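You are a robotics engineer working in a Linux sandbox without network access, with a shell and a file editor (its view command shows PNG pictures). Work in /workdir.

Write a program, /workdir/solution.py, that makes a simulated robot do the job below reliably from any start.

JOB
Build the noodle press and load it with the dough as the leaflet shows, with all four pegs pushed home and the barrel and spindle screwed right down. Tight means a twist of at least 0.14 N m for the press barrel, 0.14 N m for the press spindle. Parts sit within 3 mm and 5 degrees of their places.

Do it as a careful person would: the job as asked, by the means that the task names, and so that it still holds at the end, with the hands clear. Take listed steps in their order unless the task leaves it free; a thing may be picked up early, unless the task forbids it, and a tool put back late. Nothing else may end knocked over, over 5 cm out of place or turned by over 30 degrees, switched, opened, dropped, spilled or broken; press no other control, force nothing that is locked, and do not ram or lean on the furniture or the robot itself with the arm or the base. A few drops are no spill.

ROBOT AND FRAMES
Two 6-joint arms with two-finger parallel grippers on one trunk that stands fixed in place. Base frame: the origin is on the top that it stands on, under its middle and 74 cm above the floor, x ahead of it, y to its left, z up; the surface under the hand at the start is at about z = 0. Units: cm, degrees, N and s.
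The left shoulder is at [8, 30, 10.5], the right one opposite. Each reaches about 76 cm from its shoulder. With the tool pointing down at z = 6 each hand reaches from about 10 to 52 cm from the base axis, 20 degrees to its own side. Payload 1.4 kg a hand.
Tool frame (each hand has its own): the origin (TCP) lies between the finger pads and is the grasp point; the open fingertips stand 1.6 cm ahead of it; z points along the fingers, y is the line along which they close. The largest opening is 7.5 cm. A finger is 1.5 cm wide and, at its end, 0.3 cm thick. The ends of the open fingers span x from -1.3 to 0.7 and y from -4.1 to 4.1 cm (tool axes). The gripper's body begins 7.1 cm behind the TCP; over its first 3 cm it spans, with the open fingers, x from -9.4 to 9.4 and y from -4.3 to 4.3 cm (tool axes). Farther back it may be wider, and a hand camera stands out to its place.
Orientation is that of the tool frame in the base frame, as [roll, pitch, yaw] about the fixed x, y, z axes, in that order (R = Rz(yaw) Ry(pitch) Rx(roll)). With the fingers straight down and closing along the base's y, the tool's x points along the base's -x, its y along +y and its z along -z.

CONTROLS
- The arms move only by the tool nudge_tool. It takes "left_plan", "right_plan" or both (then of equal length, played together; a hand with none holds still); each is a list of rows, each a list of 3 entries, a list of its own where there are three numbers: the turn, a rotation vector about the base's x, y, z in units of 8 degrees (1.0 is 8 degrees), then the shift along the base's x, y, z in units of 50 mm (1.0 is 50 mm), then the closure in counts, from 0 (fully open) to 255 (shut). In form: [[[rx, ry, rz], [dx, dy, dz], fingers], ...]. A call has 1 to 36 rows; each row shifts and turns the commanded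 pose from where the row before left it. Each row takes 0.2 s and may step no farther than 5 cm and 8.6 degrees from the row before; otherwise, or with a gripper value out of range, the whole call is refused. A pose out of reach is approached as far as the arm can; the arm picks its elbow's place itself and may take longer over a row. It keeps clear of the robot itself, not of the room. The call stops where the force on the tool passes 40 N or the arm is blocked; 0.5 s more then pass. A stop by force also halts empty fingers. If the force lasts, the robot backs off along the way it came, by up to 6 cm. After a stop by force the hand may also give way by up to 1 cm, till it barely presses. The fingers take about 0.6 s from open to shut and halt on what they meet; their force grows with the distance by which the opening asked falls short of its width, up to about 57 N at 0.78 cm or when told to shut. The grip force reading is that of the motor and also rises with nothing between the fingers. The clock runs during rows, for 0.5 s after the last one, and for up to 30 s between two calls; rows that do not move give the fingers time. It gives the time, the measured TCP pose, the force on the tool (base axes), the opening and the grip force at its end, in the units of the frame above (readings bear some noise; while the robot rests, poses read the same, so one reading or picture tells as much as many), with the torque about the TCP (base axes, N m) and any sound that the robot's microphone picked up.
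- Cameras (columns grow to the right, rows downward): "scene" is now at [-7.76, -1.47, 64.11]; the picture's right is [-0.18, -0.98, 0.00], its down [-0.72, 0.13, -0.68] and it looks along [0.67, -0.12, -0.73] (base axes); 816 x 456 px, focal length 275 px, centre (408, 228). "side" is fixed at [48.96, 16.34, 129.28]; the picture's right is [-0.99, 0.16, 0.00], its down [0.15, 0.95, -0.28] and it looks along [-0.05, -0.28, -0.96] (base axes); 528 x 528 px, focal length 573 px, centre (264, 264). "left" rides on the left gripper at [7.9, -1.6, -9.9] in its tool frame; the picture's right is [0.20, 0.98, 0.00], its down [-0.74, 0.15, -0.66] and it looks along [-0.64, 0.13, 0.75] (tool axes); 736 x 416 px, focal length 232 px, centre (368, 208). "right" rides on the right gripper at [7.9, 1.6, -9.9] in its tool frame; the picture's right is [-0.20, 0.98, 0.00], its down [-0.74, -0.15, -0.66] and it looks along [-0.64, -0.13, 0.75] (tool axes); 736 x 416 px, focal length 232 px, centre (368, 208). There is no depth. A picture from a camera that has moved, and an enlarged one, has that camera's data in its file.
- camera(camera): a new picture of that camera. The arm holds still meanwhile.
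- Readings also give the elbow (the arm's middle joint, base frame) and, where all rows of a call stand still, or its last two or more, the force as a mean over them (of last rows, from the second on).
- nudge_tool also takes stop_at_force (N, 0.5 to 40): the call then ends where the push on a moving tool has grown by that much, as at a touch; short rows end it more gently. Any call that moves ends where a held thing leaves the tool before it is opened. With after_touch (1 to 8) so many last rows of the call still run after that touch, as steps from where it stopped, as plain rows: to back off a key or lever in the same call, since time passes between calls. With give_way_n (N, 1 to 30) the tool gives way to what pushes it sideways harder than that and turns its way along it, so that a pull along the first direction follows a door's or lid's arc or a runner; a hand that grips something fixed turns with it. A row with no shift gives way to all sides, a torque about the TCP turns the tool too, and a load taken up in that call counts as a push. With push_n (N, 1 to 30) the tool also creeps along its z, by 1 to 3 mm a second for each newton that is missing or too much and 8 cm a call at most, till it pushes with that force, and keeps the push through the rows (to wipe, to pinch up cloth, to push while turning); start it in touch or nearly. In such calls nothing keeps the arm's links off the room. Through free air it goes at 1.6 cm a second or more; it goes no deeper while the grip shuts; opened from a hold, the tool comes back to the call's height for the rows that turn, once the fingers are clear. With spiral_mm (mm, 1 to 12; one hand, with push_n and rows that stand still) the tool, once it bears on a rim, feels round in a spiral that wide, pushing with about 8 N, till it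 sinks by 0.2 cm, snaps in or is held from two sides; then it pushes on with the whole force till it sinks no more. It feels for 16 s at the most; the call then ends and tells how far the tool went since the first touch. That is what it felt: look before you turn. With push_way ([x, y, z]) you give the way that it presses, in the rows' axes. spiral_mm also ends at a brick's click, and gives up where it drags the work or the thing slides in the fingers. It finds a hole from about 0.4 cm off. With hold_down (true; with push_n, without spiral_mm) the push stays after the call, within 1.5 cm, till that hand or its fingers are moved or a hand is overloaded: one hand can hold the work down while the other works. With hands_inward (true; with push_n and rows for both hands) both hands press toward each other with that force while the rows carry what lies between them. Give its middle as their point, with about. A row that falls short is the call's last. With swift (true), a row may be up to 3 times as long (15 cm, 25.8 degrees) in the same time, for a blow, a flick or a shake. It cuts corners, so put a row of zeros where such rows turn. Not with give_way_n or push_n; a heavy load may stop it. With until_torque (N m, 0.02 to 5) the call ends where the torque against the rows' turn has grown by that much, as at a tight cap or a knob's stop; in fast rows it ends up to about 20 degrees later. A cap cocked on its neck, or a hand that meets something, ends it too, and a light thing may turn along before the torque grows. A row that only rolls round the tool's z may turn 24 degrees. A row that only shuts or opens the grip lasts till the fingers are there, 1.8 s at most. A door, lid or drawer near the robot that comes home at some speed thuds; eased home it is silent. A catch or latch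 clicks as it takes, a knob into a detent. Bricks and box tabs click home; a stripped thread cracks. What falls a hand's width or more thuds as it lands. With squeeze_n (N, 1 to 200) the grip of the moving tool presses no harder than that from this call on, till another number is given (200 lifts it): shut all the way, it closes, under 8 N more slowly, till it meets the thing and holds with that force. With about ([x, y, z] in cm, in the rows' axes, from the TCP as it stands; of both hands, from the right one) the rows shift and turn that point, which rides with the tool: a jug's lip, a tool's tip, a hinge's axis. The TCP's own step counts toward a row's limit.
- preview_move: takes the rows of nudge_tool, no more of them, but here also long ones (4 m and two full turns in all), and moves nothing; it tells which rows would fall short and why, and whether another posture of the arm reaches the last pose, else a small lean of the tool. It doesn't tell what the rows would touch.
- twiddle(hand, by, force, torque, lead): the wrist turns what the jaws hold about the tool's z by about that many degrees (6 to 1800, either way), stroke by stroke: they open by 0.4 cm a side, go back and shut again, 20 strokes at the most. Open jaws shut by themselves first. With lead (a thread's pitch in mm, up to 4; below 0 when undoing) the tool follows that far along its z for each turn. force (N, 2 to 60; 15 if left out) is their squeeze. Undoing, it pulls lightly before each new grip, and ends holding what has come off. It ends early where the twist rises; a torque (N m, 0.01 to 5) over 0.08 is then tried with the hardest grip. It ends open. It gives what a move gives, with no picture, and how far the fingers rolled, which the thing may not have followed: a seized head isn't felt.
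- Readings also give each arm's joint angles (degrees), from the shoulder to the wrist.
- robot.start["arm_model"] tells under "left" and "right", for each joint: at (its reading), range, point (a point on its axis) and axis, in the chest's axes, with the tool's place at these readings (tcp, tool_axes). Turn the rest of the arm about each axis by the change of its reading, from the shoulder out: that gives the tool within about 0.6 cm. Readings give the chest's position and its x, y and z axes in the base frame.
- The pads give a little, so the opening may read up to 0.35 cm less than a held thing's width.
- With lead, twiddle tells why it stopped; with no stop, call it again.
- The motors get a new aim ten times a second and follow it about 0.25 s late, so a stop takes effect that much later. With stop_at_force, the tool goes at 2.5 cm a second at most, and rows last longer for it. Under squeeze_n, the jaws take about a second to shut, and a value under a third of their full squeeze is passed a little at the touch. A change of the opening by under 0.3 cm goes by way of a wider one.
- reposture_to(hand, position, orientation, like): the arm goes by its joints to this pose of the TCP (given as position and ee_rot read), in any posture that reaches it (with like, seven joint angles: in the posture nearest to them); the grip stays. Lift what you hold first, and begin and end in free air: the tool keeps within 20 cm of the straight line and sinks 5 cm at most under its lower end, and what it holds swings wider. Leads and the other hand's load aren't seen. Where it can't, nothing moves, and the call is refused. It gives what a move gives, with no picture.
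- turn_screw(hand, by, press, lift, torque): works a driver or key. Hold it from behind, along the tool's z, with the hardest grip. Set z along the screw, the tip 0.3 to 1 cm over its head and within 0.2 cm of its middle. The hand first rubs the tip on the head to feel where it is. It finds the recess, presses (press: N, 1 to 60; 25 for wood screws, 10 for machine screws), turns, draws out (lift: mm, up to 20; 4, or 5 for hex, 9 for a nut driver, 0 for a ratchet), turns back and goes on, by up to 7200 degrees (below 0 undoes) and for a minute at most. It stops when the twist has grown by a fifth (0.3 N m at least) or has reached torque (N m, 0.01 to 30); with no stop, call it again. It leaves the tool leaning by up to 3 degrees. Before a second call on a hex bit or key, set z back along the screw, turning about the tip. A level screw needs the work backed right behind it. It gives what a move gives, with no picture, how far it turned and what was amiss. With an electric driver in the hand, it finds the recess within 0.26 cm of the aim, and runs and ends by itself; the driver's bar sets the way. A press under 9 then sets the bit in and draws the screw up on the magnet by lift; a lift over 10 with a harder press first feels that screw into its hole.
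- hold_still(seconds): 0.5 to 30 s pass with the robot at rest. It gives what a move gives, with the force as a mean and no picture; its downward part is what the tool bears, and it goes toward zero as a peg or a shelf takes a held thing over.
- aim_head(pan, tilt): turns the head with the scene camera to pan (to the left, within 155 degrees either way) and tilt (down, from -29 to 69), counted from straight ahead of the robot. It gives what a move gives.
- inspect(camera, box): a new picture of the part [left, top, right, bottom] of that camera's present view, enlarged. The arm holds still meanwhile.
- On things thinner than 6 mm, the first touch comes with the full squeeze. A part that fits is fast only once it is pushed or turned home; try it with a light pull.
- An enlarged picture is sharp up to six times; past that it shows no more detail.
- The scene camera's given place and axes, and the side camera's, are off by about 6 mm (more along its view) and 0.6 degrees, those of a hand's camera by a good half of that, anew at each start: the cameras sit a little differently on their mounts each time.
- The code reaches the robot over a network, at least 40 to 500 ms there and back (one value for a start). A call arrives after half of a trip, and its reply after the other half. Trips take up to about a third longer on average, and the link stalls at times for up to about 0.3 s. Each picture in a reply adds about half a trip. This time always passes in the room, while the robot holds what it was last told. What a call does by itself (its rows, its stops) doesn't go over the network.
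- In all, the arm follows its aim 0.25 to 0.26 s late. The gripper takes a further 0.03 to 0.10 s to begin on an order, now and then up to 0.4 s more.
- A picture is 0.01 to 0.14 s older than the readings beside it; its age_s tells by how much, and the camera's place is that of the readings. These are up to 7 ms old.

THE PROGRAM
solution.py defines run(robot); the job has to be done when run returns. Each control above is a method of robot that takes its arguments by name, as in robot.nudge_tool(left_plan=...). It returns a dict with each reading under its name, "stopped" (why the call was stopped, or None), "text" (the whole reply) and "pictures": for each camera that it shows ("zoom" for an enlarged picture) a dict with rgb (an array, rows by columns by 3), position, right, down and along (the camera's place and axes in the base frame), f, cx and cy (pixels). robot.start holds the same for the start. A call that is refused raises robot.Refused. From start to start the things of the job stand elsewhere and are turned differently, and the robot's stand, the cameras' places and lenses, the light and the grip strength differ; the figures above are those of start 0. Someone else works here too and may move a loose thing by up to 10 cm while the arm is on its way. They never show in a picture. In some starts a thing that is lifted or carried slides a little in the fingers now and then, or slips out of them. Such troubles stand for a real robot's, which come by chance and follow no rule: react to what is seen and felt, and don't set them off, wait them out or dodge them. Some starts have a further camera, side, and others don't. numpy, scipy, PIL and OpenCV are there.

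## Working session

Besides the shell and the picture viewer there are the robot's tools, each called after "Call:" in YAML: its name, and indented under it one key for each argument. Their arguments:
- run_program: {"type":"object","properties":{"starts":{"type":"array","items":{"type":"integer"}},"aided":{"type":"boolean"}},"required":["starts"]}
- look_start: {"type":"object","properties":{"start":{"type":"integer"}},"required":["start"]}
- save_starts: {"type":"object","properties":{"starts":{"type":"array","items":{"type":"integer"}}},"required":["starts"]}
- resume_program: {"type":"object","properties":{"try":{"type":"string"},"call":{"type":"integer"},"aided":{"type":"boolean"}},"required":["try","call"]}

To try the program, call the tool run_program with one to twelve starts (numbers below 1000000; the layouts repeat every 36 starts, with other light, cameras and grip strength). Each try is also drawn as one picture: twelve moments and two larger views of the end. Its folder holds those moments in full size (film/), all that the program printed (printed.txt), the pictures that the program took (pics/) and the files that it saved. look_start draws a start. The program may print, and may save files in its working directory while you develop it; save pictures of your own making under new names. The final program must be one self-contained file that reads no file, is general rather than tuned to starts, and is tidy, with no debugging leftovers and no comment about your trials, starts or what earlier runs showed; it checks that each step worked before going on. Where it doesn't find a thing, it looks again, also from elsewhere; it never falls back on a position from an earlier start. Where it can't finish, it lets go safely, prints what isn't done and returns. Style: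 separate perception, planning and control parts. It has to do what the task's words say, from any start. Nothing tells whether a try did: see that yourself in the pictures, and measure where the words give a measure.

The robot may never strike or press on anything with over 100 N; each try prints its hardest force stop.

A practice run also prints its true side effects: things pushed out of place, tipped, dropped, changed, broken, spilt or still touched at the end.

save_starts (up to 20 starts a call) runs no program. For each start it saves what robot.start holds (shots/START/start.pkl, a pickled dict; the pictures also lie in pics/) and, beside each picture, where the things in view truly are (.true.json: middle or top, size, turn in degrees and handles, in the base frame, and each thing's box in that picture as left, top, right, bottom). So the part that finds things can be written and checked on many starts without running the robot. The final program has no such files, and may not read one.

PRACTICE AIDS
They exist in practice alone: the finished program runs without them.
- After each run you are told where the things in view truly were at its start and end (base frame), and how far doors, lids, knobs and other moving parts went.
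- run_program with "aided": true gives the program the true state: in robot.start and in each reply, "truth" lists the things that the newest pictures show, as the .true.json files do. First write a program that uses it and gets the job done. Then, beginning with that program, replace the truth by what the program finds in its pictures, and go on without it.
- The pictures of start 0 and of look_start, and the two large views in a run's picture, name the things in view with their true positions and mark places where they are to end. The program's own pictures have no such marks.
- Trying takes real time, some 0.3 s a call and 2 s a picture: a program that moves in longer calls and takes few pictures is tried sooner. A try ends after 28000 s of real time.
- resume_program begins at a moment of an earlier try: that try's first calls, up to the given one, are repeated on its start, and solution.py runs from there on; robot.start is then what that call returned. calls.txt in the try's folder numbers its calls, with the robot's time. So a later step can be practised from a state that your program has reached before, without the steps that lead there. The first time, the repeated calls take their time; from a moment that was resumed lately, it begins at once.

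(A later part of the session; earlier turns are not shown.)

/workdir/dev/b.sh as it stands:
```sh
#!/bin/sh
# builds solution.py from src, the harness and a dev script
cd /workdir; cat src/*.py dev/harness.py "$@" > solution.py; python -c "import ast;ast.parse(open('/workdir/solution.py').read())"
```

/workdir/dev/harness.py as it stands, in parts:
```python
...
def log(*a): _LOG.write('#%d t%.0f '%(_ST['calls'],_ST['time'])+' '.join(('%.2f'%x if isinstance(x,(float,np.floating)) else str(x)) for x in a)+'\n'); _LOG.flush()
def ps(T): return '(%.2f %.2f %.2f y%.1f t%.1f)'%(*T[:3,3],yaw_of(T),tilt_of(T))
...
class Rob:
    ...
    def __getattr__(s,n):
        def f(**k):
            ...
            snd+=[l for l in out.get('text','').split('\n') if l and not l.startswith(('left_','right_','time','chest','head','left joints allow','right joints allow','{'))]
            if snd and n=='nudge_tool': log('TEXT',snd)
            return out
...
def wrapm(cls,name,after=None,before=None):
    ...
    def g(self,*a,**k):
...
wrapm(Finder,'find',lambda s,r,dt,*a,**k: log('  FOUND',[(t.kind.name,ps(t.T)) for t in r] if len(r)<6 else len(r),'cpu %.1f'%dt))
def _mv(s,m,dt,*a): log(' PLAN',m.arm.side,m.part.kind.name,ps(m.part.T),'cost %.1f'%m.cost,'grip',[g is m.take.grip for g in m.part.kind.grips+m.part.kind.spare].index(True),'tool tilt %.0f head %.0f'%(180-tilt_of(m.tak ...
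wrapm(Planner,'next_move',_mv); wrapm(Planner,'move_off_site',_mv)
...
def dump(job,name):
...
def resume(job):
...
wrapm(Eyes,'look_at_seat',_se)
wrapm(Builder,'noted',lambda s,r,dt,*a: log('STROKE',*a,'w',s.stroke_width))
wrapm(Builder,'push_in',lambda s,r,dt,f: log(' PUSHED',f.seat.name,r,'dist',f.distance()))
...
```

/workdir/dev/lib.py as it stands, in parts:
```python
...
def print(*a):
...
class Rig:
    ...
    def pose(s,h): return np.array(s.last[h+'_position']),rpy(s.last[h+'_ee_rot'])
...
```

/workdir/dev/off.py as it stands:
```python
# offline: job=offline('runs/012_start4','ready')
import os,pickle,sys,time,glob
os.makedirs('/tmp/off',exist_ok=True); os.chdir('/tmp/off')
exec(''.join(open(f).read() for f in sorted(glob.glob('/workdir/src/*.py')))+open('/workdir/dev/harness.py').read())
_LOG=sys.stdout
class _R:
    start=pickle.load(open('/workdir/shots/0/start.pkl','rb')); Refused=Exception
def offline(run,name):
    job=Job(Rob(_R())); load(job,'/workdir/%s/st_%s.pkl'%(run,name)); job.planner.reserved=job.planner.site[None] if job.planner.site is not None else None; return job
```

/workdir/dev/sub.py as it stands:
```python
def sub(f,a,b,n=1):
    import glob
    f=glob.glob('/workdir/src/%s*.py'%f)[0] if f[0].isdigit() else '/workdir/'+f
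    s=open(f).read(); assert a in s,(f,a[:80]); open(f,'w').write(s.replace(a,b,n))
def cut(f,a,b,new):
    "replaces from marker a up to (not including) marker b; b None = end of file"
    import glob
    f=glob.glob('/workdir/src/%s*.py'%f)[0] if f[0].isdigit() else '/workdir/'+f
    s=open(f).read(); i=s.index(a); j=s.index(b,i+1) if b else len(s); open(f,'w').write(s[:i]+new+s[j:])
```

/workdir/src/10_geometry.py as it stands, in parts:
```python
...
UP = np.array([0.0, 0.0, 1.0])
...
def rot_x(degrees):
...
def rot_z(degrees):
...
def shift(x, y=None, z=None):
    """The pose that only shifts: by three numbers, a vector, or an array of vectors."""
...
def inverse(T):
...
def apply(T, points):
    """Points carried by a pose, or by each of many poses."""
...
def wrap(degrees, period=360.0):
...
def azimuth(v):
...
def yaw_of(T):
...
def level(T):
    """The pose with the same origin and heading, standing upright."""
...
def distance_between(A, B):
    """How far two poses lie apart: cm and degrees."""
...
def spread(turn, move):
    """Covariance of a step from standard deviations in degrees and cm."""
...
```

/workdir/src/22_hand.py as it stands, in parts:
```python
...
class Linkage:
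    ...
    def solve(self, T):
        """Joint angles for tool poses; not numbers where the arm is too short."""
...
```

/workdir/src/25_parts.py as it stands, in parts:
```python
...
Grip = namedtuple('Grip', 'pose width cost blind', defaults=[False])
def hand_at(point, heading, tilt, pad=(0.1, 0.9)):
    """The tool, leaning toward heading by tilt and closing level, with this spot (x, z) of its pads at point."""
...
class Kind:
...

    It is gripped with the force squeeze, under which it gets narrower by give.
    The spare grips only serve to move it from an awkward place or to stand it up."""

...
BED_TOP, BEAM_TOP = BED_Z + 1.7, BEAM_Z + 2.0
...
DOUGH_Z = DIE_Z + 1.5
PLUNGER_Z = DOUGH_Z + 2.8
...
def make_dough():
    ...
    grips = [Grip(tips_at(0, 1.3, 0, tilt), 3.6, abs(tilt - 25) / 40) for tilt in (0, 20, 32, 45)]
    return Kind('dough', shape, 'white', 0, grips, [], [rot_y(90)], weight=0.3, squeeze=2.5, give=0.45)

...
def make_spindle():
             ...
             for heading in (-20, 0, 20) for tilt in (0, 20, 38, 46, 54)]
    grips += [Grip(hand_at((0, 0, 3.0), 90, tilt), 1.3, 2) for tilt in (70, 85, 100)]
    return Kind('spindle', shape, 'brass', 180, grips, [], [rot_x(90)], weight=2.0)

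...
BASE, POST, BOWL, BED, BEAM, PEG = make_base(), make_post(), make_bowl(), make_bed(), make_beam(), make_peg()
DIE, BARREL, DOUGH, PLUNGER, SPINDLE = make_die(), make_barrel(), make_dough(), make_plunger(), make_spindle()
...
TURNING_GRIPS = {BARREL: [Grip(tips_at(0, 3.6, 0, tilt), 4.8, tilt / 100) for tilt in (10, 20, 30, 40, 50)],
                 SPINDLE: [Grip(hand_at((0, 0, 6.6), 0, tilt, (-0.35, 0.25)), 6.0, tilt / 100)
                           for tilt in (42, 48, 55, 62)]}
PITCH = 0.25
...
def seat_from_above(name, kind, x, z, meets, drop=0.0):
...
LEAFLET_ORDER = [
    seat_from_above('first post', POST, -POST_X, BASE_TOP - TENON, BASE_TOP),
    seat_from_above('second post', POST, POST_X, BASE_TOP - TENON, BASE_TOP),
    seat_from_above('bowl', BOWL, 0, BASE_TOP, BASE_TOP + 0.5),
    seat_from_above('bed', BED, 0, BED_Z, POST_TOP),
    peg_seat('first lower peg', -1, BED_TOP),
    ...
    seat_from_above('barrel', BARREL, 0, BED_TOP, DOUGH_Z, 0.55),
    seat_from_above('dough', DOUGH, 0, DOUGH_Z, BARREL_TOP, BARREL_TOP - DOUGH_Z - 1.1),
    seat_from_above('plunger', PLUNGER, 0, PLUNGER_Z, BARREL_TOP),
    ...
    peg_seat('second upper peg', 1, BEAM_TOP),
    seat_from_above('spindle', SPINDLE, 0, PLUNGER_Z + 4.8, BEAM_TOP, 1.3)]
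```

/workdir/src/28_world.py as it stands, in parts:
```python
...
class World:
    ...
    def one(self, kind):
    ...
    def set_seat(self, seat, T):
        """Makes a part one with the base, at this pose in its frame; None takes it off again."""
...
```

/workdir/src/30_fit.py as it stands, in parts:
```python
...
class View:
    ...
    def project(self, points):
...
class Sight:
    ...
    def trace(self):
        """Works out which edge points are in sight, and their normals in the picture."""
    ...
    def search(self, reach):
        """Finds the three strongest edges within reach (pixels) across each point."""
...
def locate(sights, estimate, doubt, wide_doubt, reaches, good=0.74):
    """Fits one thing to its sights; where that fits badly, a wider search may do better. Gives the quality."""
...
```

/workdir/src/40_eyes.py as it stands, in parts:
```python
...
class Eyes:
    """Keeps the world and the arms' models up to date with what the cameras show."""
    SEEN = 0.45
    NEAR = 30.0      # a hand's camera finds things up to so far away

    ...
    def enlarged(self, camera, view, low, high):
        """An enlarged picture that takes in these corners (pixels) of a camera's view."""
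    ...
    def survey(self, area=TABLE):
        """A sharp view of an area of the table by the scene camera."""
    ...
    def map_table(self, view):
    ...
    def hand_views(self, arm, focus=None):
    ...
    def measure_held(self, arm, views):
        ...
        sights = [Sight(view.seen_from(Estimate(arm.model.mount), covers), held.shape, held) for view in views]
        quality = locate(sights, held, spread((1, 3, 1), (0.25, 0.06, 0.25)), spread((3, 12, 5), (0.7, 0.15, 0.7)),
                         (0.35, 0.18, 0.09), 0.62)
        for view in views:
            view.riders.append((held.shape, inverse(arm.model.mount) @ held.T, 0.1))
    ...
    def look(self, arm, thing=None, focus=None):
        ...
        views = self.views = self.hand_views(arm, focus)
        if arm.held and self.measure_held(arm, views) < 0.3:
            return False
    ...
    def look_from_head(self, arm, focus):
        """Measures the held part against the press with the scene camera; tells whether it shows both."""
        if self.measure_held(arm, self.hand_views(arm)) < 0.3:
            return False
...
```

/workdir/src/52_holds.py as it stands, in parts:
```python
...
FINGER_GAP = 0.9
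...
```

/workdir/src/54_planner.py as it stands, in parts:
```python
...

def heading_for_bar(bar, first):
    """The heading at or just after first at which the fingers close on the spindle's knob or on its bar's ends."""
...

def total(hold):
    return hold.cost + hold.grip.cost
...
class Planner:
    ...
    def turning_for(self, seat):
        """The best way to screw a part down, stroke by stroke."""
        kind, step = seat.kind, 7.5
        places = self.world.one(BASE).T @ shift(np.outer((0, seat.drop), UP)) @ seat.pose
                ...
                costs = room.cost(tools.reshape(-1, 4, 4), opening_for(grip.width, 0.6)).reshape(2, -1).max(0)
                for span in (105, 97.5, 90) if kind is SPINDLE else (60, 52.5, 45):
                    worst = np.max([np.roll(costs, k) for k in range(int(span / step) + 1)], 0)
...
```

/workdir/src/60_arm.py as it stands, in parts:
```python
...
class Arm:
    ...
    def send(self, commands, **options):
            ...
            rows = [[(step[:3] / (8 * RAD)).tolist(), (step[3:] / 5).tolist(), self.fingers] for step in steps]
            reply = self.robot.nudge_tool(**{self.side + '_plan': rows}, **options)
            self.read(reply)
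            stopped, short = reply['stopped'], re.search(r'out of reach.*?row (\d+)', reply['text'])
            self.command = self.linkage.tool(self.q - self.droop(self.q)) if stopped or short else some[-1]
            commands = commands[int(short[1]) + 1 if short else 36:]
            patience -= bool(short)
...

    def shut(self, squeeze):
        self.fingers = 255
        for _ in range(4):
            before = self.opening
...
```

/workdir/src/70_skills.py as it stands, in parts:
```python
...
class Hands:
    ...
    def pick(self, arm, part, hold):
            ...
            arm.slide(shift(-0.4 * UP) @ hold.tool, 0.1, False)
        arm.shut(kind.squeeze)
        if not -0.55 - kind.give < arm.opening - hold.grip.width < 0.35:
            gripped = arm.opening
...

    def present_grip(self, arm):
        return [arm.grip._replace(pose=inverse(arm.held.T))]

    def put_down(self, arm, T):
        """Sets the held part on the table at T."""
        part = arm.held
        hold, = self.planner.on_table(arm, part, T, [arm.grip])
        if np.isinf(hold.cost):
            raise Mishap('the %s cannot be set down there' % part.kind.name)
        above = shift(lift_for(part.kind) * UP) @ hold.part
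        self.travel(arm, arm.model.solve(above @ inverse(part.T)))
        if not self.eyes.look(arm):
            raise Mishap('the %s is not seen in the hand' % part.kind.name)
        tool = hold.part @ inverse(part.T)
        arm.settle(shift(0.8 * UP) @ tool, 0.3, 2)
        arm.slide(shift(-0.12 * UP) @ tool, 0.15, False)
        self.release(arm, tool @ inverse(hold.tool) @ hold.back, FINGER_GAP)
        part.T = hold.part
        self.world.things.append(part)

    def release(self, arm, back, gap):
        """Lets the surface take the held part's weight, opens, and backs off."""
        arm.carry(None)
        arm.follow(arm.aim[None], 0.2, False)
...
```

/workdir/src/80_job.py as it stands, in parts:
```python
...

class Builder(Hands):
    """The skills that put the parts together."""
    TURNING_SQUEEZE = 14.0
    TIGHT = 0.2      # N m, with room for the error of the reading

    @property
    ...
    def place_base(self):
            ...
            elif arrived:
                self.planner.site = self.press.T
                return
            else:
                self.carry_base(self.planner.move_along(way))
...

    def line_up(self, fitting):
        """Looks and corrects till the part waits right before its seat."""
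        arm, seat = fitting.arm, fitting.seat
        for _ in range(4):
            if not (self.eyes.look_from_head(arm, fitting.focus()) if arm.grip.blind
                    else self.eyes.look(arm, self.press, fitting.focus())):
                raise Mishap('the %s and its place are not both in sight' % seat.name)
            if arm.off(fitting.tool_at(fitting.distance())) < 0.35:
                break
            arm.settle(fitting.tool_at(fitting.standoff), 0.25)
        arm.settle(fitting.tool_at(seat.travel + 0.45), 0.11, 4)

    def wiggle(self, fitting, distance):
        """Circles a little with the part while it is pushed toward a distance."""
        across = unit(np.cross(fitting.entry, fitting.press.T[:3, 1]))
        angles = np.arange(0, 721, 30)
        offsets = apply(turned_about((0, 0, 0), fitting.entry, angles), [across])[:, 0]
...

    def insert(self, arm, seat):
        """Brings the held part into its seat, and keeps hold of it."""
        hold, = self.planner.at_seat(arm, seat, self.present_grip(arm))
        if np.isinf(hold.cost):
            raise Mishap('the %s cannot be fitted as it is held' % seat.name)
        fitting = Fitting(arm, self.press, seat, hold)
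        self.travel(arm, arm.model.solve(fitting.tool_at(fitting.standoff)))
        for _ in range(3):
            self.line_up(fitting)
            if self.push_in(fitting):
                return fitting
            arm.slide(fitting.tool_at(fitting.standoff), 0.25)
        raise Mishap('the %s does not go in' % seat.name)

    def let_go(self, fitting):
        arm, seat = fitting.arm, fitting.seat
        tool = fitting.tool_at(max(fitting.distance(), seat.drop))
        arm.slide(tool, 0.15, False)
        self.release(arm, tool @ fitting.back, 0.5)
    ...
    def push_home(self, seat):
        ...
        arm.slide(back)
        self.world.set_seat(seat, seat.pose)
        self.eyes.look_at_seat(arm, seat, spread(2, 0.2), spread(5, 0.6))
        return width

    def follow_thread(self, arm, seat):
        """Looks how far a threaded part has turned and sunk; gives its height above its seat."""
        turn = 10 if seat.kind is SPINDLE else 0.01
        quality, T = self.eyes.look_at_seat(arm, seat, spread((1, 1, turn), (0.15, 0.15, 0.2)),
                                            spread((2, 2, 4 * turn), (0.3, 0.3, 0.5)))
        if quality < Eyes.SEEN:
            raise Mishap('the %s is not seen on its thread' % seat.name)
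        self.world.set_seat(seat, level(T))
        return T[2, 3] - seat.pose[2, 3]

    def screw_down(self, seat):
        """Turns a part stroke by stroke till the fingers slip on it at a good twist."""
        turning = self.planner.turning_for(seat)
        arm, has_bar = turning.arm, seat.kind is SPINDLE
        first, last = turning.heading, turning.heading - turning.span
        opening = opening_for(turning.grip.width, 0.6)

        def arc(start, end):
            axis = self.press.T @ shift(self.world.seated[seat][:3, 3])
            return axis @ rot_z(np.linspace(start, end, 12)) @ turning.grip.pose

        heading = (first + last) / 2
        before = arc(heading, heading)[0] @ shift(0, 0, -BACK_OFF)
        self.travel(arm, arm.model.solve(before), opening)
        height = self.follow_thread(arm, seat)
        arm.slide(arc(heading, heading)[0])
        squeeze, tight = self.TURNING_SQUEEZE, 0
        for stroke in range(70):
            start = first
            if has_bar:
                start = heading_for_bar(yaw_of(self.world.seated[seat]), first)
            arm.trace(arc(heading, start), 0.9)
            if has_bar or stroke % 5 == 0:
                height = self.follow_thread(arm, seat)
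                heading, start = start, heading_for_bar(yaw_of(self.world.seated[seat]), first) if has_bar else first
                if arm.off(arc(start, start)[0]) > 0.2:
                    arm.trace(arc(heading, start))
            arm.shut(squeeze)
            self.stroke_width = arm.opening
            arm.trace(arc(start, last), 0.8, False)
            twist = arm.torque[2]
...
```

View /workdir/pics/a.jpg

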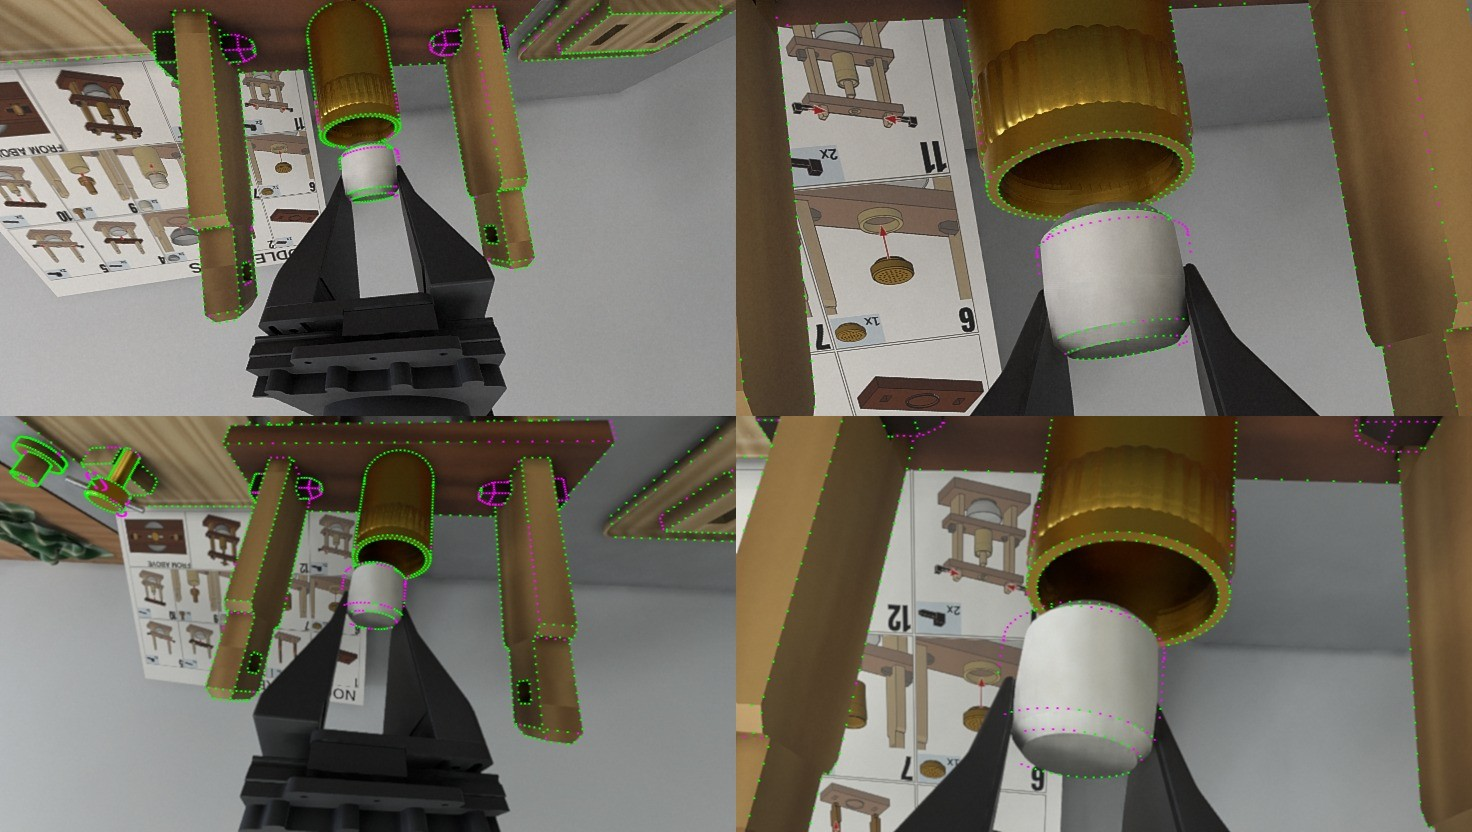

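```bash
cd /workdir; export OMP_NUM_THREADS=1; cat > /tmp/e.py <<'EOF'
exec(open('/workdir/dev/sub.py').read())
# models
sub('25',"    It is gripped with the force squeeze, under which it gets narrower by give.\n","    It is gripped with the force squeeze; a soft thing only so far that it gets narrower by give.\n")
sub('25',"weight=0.3, squeeze=2.5, give=0.45)","weight=0.3, squeeze=4, give=0.3)")
sub('25',"seat_from_above('spindle', SPINDLE, 0, PLUNGER_Z + 4.8, BEAM_TOP, 1.3)]","seat_from_above('spindle', SPINDLE, 0, PLUNGER_Z + 5.2, BEAM_TOP, 0.9)]")
sub('25',"BARREL_TOP - DOUGH_Z - 1.1)","BARREL_TOP - DOUGH_Z - 0.95)")
sub('25',"    grips += [Grip(hand_at((0, 0, 3.0), 90, tilt), 1.3, 2) for tilt in (70, 85, 100)]\n",
"    grips += [Grip(hand_at((0, 0, 6.6), 90, tilt, (-0.1, 0.6)), 6.0, 2) for tilt in (40, 48, 56, 64, 72)]\n")
sub('25',"[], [rot_x(90)], weight=2.0)","[], [rot_x(90), rot_x(81)], weight=2.0)")
# eyes
sub('40','''        quality = locate(sights, held, spread((1, 3, 1), (0.25, 0.06, 0.25)), spread((3, 12, 5), (0.7, 0.15, 0.7)),
                         (0.35, 0.18, 0.09), 0.62)
''','''        doubts = spread((1, 3, 1), (0.25, 0.06, 0.25)), spread((3, 12, 5), (0.7, 0.15, 0.7))
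        if held.kind.give:      # its squashed outline says little about its distance
            axis = np.r_[0, 0, 0, held.T[:3, 2]]
            doubts = [spread(0.5, 0.02) + np.outer(axis, axis) * slide ** 2 for slide in (0.15, 0.5)]
        quality = locate(sights, held, *doubts, (0.35, 0.18, 0.09), 0.62)
        move, turn = distance_between(inverse(arm.grip.pose), held.T)
        if quality > self.HELD and (move > 0.8 or turn > 7):
            arm.grip = arm.grip._replace(pose=inverse(held.T))
''')
sub('40',"    SEEN = 0.45\n","    SEEN, HELD = 0.45, 0.3      # how well a view has to bear out a thing on the table, and one in the hand\n")
sub('40',"if arm.held and self.measure_held(arm, views) < 0.3:","if arm.held and self.measure_held(arm, views) < self.HELD:")
sub('40',"if self.measure_held(arm, self.hand_views(arm)) < 0.3:","if self.measure_held(arm, self.hand_views(arm)) < self.HELD:")
# arm
sub('60','''    def shut(self, squeeze):
        self.fingers = 255
''','''    def shut(self, squeeze, down_to=0.0):
        self.set_opening(down_to)
''')
sub('60','''            reply = self.robot.nudge_tool(**{self.side + '_plan': rows}, **options)
''','''            try:
                reply = self.robot.nudge_tool(**{self.side + '_plan': rows}, **options)
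            except self.robot.Refused as refusal:
                reply = dict(self.robot.hold_still(seconds=0.5), stopped=str(refusal))
''')
# skills
sub('70',"        arm.shut(kind.squeeze)\n","        arm.shut(kind.squeeze, hold.grip.width - kind.give if kind.give else 0.0)\n")
cut('70','    def present_grip(self, arm):','    def release(self','''    def put_down(self, arm, T):
        """Sets the held part on the table at T."""
        part = arm.held
        for _ in range(3):
            grip = arm.grip
            hold, = self.planner.on_table(arm, part, T, [grip])
            if np.isinf(hold.cost):
                raise Mishap('the %s cannot be set down there' % part.kind.name)
            self.travel(arm, arm.model.solve(shift(lift_for(part.kind) * UP) @ hold.tool))
            self.eyes.look(arm)
            if arm.grip is grip:
                break
        tool = hold.part @ inverse(part.T)
        arm.settle(shift(0.8 * UP) @ tool, 0.3, 2)
        arm.slide(shift(-0.12 * UP) @ tool, 0.15, False)
        self.release(arm, tool @ inverse(hold.tool) @ hold.back, FINGER_GAP)
        part.T = hold.part
        self.world.things.append(part)

''')
# planner
sub('54',"kind, step = seat.kind, 7.5","kind, step = seat.kind, 5.0")
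sub('54',"(105, 97.5, 90) if kind is SPINDLE else (60, 52.5, 45)","(105, 95, 90) if kind is SPINDLE else (70, 60, 45)")
# job
sub('80','''class Builder(Hands):
    """The skills that put the parts together."""
    TURNING_SQUEEZE = 14.0
    TIGHT = 0.2      # N m, with room for the error of the reading
''','''class Screwing:
    """A threaded part on the press and the hand that turns it; headings count in the base's frame."""

    def __init__(self, world, seat, turning):
        self.world, self.seat, self.arm, self.grip = world, seat, turning.arm, turning.grip
        self.first, self.last = turning.heading, turning.heading - turning.span
        self.middle = turning.heading - turning.span / 2
        self.opening = opening_for(self.grip.width, 0.6)

    @property
    def place(self):
        return self.world.seated[self.seat]

    def height(self):
        return self.place[2, 3] - self.seat.pose[2, 3]

    def tool_at(self, heading):
        return self.world.one(BASE).T @ shift(self.place[:3, 3]) @ rot_z(heading) @ self.grip.pose

    def heading(self):
        fingers = (inverse(self.world.one(BASE).T) @ self.arm.tool)[:3, 2]
        return self.middle + wrap(azimuth(fingers) - self.middle)

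    def arc_to(self, heading):
        return self.tool_at(np.linspace(self.heading(), heading, 12)[1:])

    def start(self):
        """The heading at which the next stroke begins, and how wide the part is between the fingers there."""
        if self.seat.kind is not SPINDLE:
            return self.first, self.grip.width
        bar = yaw_of(self.place)
        knob = self.first - max(0.0, (self.first - bar + 12) % 180 - 24)
        ends = self.first - max(0.0, (self.first - bar + 96) % 180 - 6)
        return max((knob, 3.0), (ends, self.grip.width))

    def note_turn(self, degrees):
        sunk = min(PITCH * degrees / 360, max(self.height(), 0))
        self.world.set_seat(self.seat, shift(-sunk * UP) @ self.place @ rot_z(-degrees))


class Builder(Hands):
    """The skills that put the parts together."""
    SNUG, TIGHT = 0.18, 0.2      # N m: where a stroke stops, and what counts as tight for all the reading's error
    PEG_HOME = 3.25              # a peg's head and its post together are no wider than this
''')
cut('80','    def line_up(self, fitting):','    def wiggle(','''    def line_up(self, fitting):
        """Looks and corrects till the part waits right before its seat; fails if it has slid in the fingers."""
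        arm, seat, grip = fitting.arm, fitting.seat, fitting.arm.grip
        for _ in range(4):
            if not (self.eyes.look_from_head(arm, fitting.focus()) if arm.grip.blind
                    else self.eyes.look(arm, self.press, fitting.focus())):
                raise Mishap('the %s and its place are not both in sight' % seat.name)
            if arm.grip is not grip:
                return False
            if arm.off(fitting.tool_at(fitting.distance())) < 0.35:
                break
            arm.settle(fitting.tool_at(fitting.standoff), 0.25)
        arm.settle(fitting.tool_at(seat.travel + 0.45), 0.11, 4)
        return True

''')
cut('80','    def insert(self, arm, seat):','    def let_go(','''    def insert(self, arm, seat):
        """Brings the held part into its seat, and keeps hold of it."""
        grip = fitting = None
        for _ in range(4):
            if arm.grip is not grip:
                grip = arm.grip
                hold, = self.planner.at_seat(arm, seat, [grip])
                if np.isinf(hold.cost):
                    raise Mishap('the %s cannot be fitted as it is held' % seat.name)
                fitting = Fitting(arm, self.press, seat, hold)
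                self.travel(arm, arm.model.solve(fitting.tool_at(fitting.standoff)))
            if self.line_up(fitting):
                if self.push_in(fitting):
                    return fitting
                arm.slide(fitting.tool_at(fitting.standoff), 0.25)
        raise Mishap('the %s does not go in' % seat.name)

''')
sub('80','''        self.world.set_seat(seat, seat.pose)
        self.eyes.look_at_seat(arm, seat, spread(2, 0.2), spread(5, 0.6))
        return width
''','''        if not self.PEG_HOME - 0.6 < width < self.PEG_HOME:
            raise Mishap('the %s is not home' % seat.name)
        self.world.set_seat(seat, seat.pose)
''')
cut('80','    def follow_thread(',None,'''    def follow_thread(self, arm, seat):
        """Looks how far a threaded part has turned and sunk."""
        quality, T = self.eyes.look_at_seat(arm, seat, spread((1, 1, 0.01), (0.15, 0.15, 0.2)),
                                            spread((2, 2, 0.01), (0.3, 0.3, 0.5)))
        if quality < Eyes.SEEN:
            raise Mishap('the %s is not seen on its thread' % seat.name)
        self.world.set_seat(seat, level(T))

    def stroke(self, screwing, squeeze):
        """Turns the part till the hand's range ends or the part resists; gives the twist that it then bears."""
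        arm, start = screwing.arm, screwing.heading()
        arm.shut(squeeze)
        try:
            arm.trace(screwing.arc_to(screwing.last), 0.8 if screwing.height() > 0.2 else 0.5, False,
                      until_torque=self.SNUG)
        except Mishap as stop:
            if 'torque' not in str(stop):
                raise
            arm.trace(screwing.arc_to(screwing.heading() - 5), 0.2, False)
        twist, turn = arm.torque[2], start - screwing.heading()
        arm.open(screwing.opening)
        screwing.note_turn(turn)
        return twist - arm.torque[2]

    def screw_down(self, seat):
        """Turns a part stroke by stroke till it is right down and tight."""
        screwing = Screwing(self.world, seat, self.planner.turning_for(seat))
        arm, firmness, tight = screwing.arm, 1.0, 0
        self.travel(arm, arm.model.solve(screwing.tool_at(screwing.middle) @ shift(0, 0, -BACK_OFF)), screwing.opening)
        self.follow_thread(arm, seat)
        arm.slide(screwing.tool_at(screwing.middle))
        try:
            for count in range(45):
                arm.trace(screwing.arc_to(screwing.start()[0]), 0.9)
                if seat.kind is SPINDLE or count % 3 == 0 or tight:
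                    self.follow_thread(arm, seat)
                heading, width = screwing.start()
                if abs(heading - screwing.heading()) > 4:
                    arm.trace(screwing.arc_to(heading), 0.9)
                if arm.off(screwing.tool_at(heading)) > 0.3:
                    arm.settle(screwing.tool_at(heading), 0.25, 2)
                twist = self.stroke(screwing, firmness * 80 / width)
                tight = tight + 1 if twist > self.TIGHT else 0
                if tight == 2:
                    break
                if not tight and twist > 0.1 and screwing.height() < 0.15:
                    firmness = min(1.25 * firmness, 2.0)
        finally:
            arm.open(screwing.opening)
            arm.trace(screwing.arc_to(screwing.middle), 0.9)
            arm.slide(arm.tool @ shift(0, 0, -BACK_OFF))
        self.follow_thread(arm, seat)
        if tight < 2 or screwing.height() > 0.25:
            raise Mishap('the %s is not right down and tight' % seat.name)

    def fit_part(self, seat):
        arm = self.take_for(seat)
        fitting = self.insert(arm, seat)
        if seat.kind in TURNING_GRIPS:
            self.start_thread(fitting)
        self.let_go(fitting)
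        place = shift(seat.drop * seat.entry * (seat.kind is not DOUGH)) @ fitting.place
        self.world.set_seat(seat, place)
        self.eyes.look_at_seat(arm, seat, spread(2, 0.2), spread(5, 0.6))


class Job(Builder):
    """The leaflet's steps in their order."""
    TRIES = 7

    def insist(self, step, *details):
        """Does a step; after a mishap it takes stock and tries again."""
        self.planner.shunned, trouble = [], None
        for _ in range(self.TRIES):
            try:
                if trouble:
                    self.take_stock(getattr(trouble, 'suspect', None))
                return step(*details)
            except (Mishap, Stuck) as error:
                trouble = error
                self.note(error)
        raise Stuck(str(trouble))

    def note(self, error):
        pass

    def get_ready(self):
        self.fold_arms()
        self.robot.aim_head(pan=0, tilt=55)
        spots, blind = self.eyes.map_table(self.eyes.survey())
        for arm in self.arms:
            self.calibrate(arm)
        self.search(spots, blind)
        self.planner.choose_site()
''')
sub('80','''                self.planner.site = self.press.T
                return
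''','''                self.planner.site, self.planner.reserved = self.press.T, self.press.T[None]
                return
''')
cut('54','def heading_for_bar(','def total(','')
sub('dev/harness.py',"wrapm(Builder,'noted',lambda s,r,dt,*a: log('STROKE',*a,'w',s.stroke_width))","wrapm(Builder,'stroke',lambda s,r,dt,sc,sq: log('STROKE',sc.seat.name,'sq',sq,'h',sc.height(),'head',sc.heading()-sc.last,'twist',r,ps(s.press.T)))")
sub('dev/harness.py',"            if snd and n=='nudge_tool': log('TEXT',snd)","            snd=[l for l in snd if not (out.get('stopped') and l.startswith(out['stopped'][:20]))]\n            if snd and n=='nudge_tool': log('TEXT',snd)")
sub('dev/harness.py',"[g is m.take.grip for g in","[g.pose is m.take.grip.pose for g in")
EOF
python /tmp/e.py; cat > dev/r1.py <<'EOF'
LAST=14; Job.TRIES=4; HEADSHOTS=True
def headshot(job,name):
    if not HEADSHOTS: return
    for a in job.arms:
        if not job.is_parked(a): job.park(a)
    w=job.eyes.lenses['scene']; px=w.project(apply(job.press.T,[(x,y,z) for x in (-13,13) for y in (-6,6) for z in (0,29)]))
    p=job.eyes.enlarged('scene',w,px.min(0)-8,px.max(0)+8); p={k:p[k] for k in ('rgb','f','cx','cy')}
    _pk.dump(p,open('head_%s.pkl'%name,'wb'))
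def run(robot):
    job=Job(Rob(robot))
    try:
        at=resume(job)
        if not at:
            job.get_ready(); dump(job,'ready'); at='ready'
        if at=='ready':
            job.insist(job.place_base); headshot(job,'base'); dump(job,'base')
        job.planner.reserved=job.planner.site[None]
        for k,seat in enumerate(LEAFLET_ORDER[:LAST]):
            if seat not in job.world.seated:
                job.insist(job.fit_part,seat)
                if seat.kind is not PEG or k==4: headshot(job,'s%02d'%k)
                dump(job,'s%02d'%k); at='s%02d'%k
            if at=='s%02d'%k:
                if seat.kind is PEG: job.insist(job.push_home,seat); dump(job,'t%02d'%k)
                if seat.kind in TURNING_GRIPS: job.insist(job.screw_down,seat); dump(job,'t%02d'%k)
        headshot(job,'end'); log('DONE'); print('DONE')
    except Exception: log(_tb.format_exc()); print(_tb.format_exc()[-100:])
EOF
dev/b.sh dev/r1.py; python dev/dry.py 4 17 2>&1 | cut -c1-400; grep -n "present_grip\|heading_for_bar\|noted" -r src dev/harness.py
```

```text
4  (33.50 5.00 0.00 y97.2 cpu11 off:bowl off:bed basel2 postL3 postL3 bowlL1 bedL0 pegL5p1 pegR4p0 dieR1 barrR0t45/4 dougR1 plunR1 beamL2 pegR4L1p1 pegR3p0 spinR1t90/2 cpu 18
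17  (36.50 -11.00 0.00 y76.1 cpu9 baser2 postL1 postL1 bowlL1 bedR1 pegR3p1 pegR5L3p0 dieR1 barrR0t45/4 dougR1 plunR0 beamL4R2 pegR1p1 pegR3L1p0 spinR1t90/2 cpu 14
```

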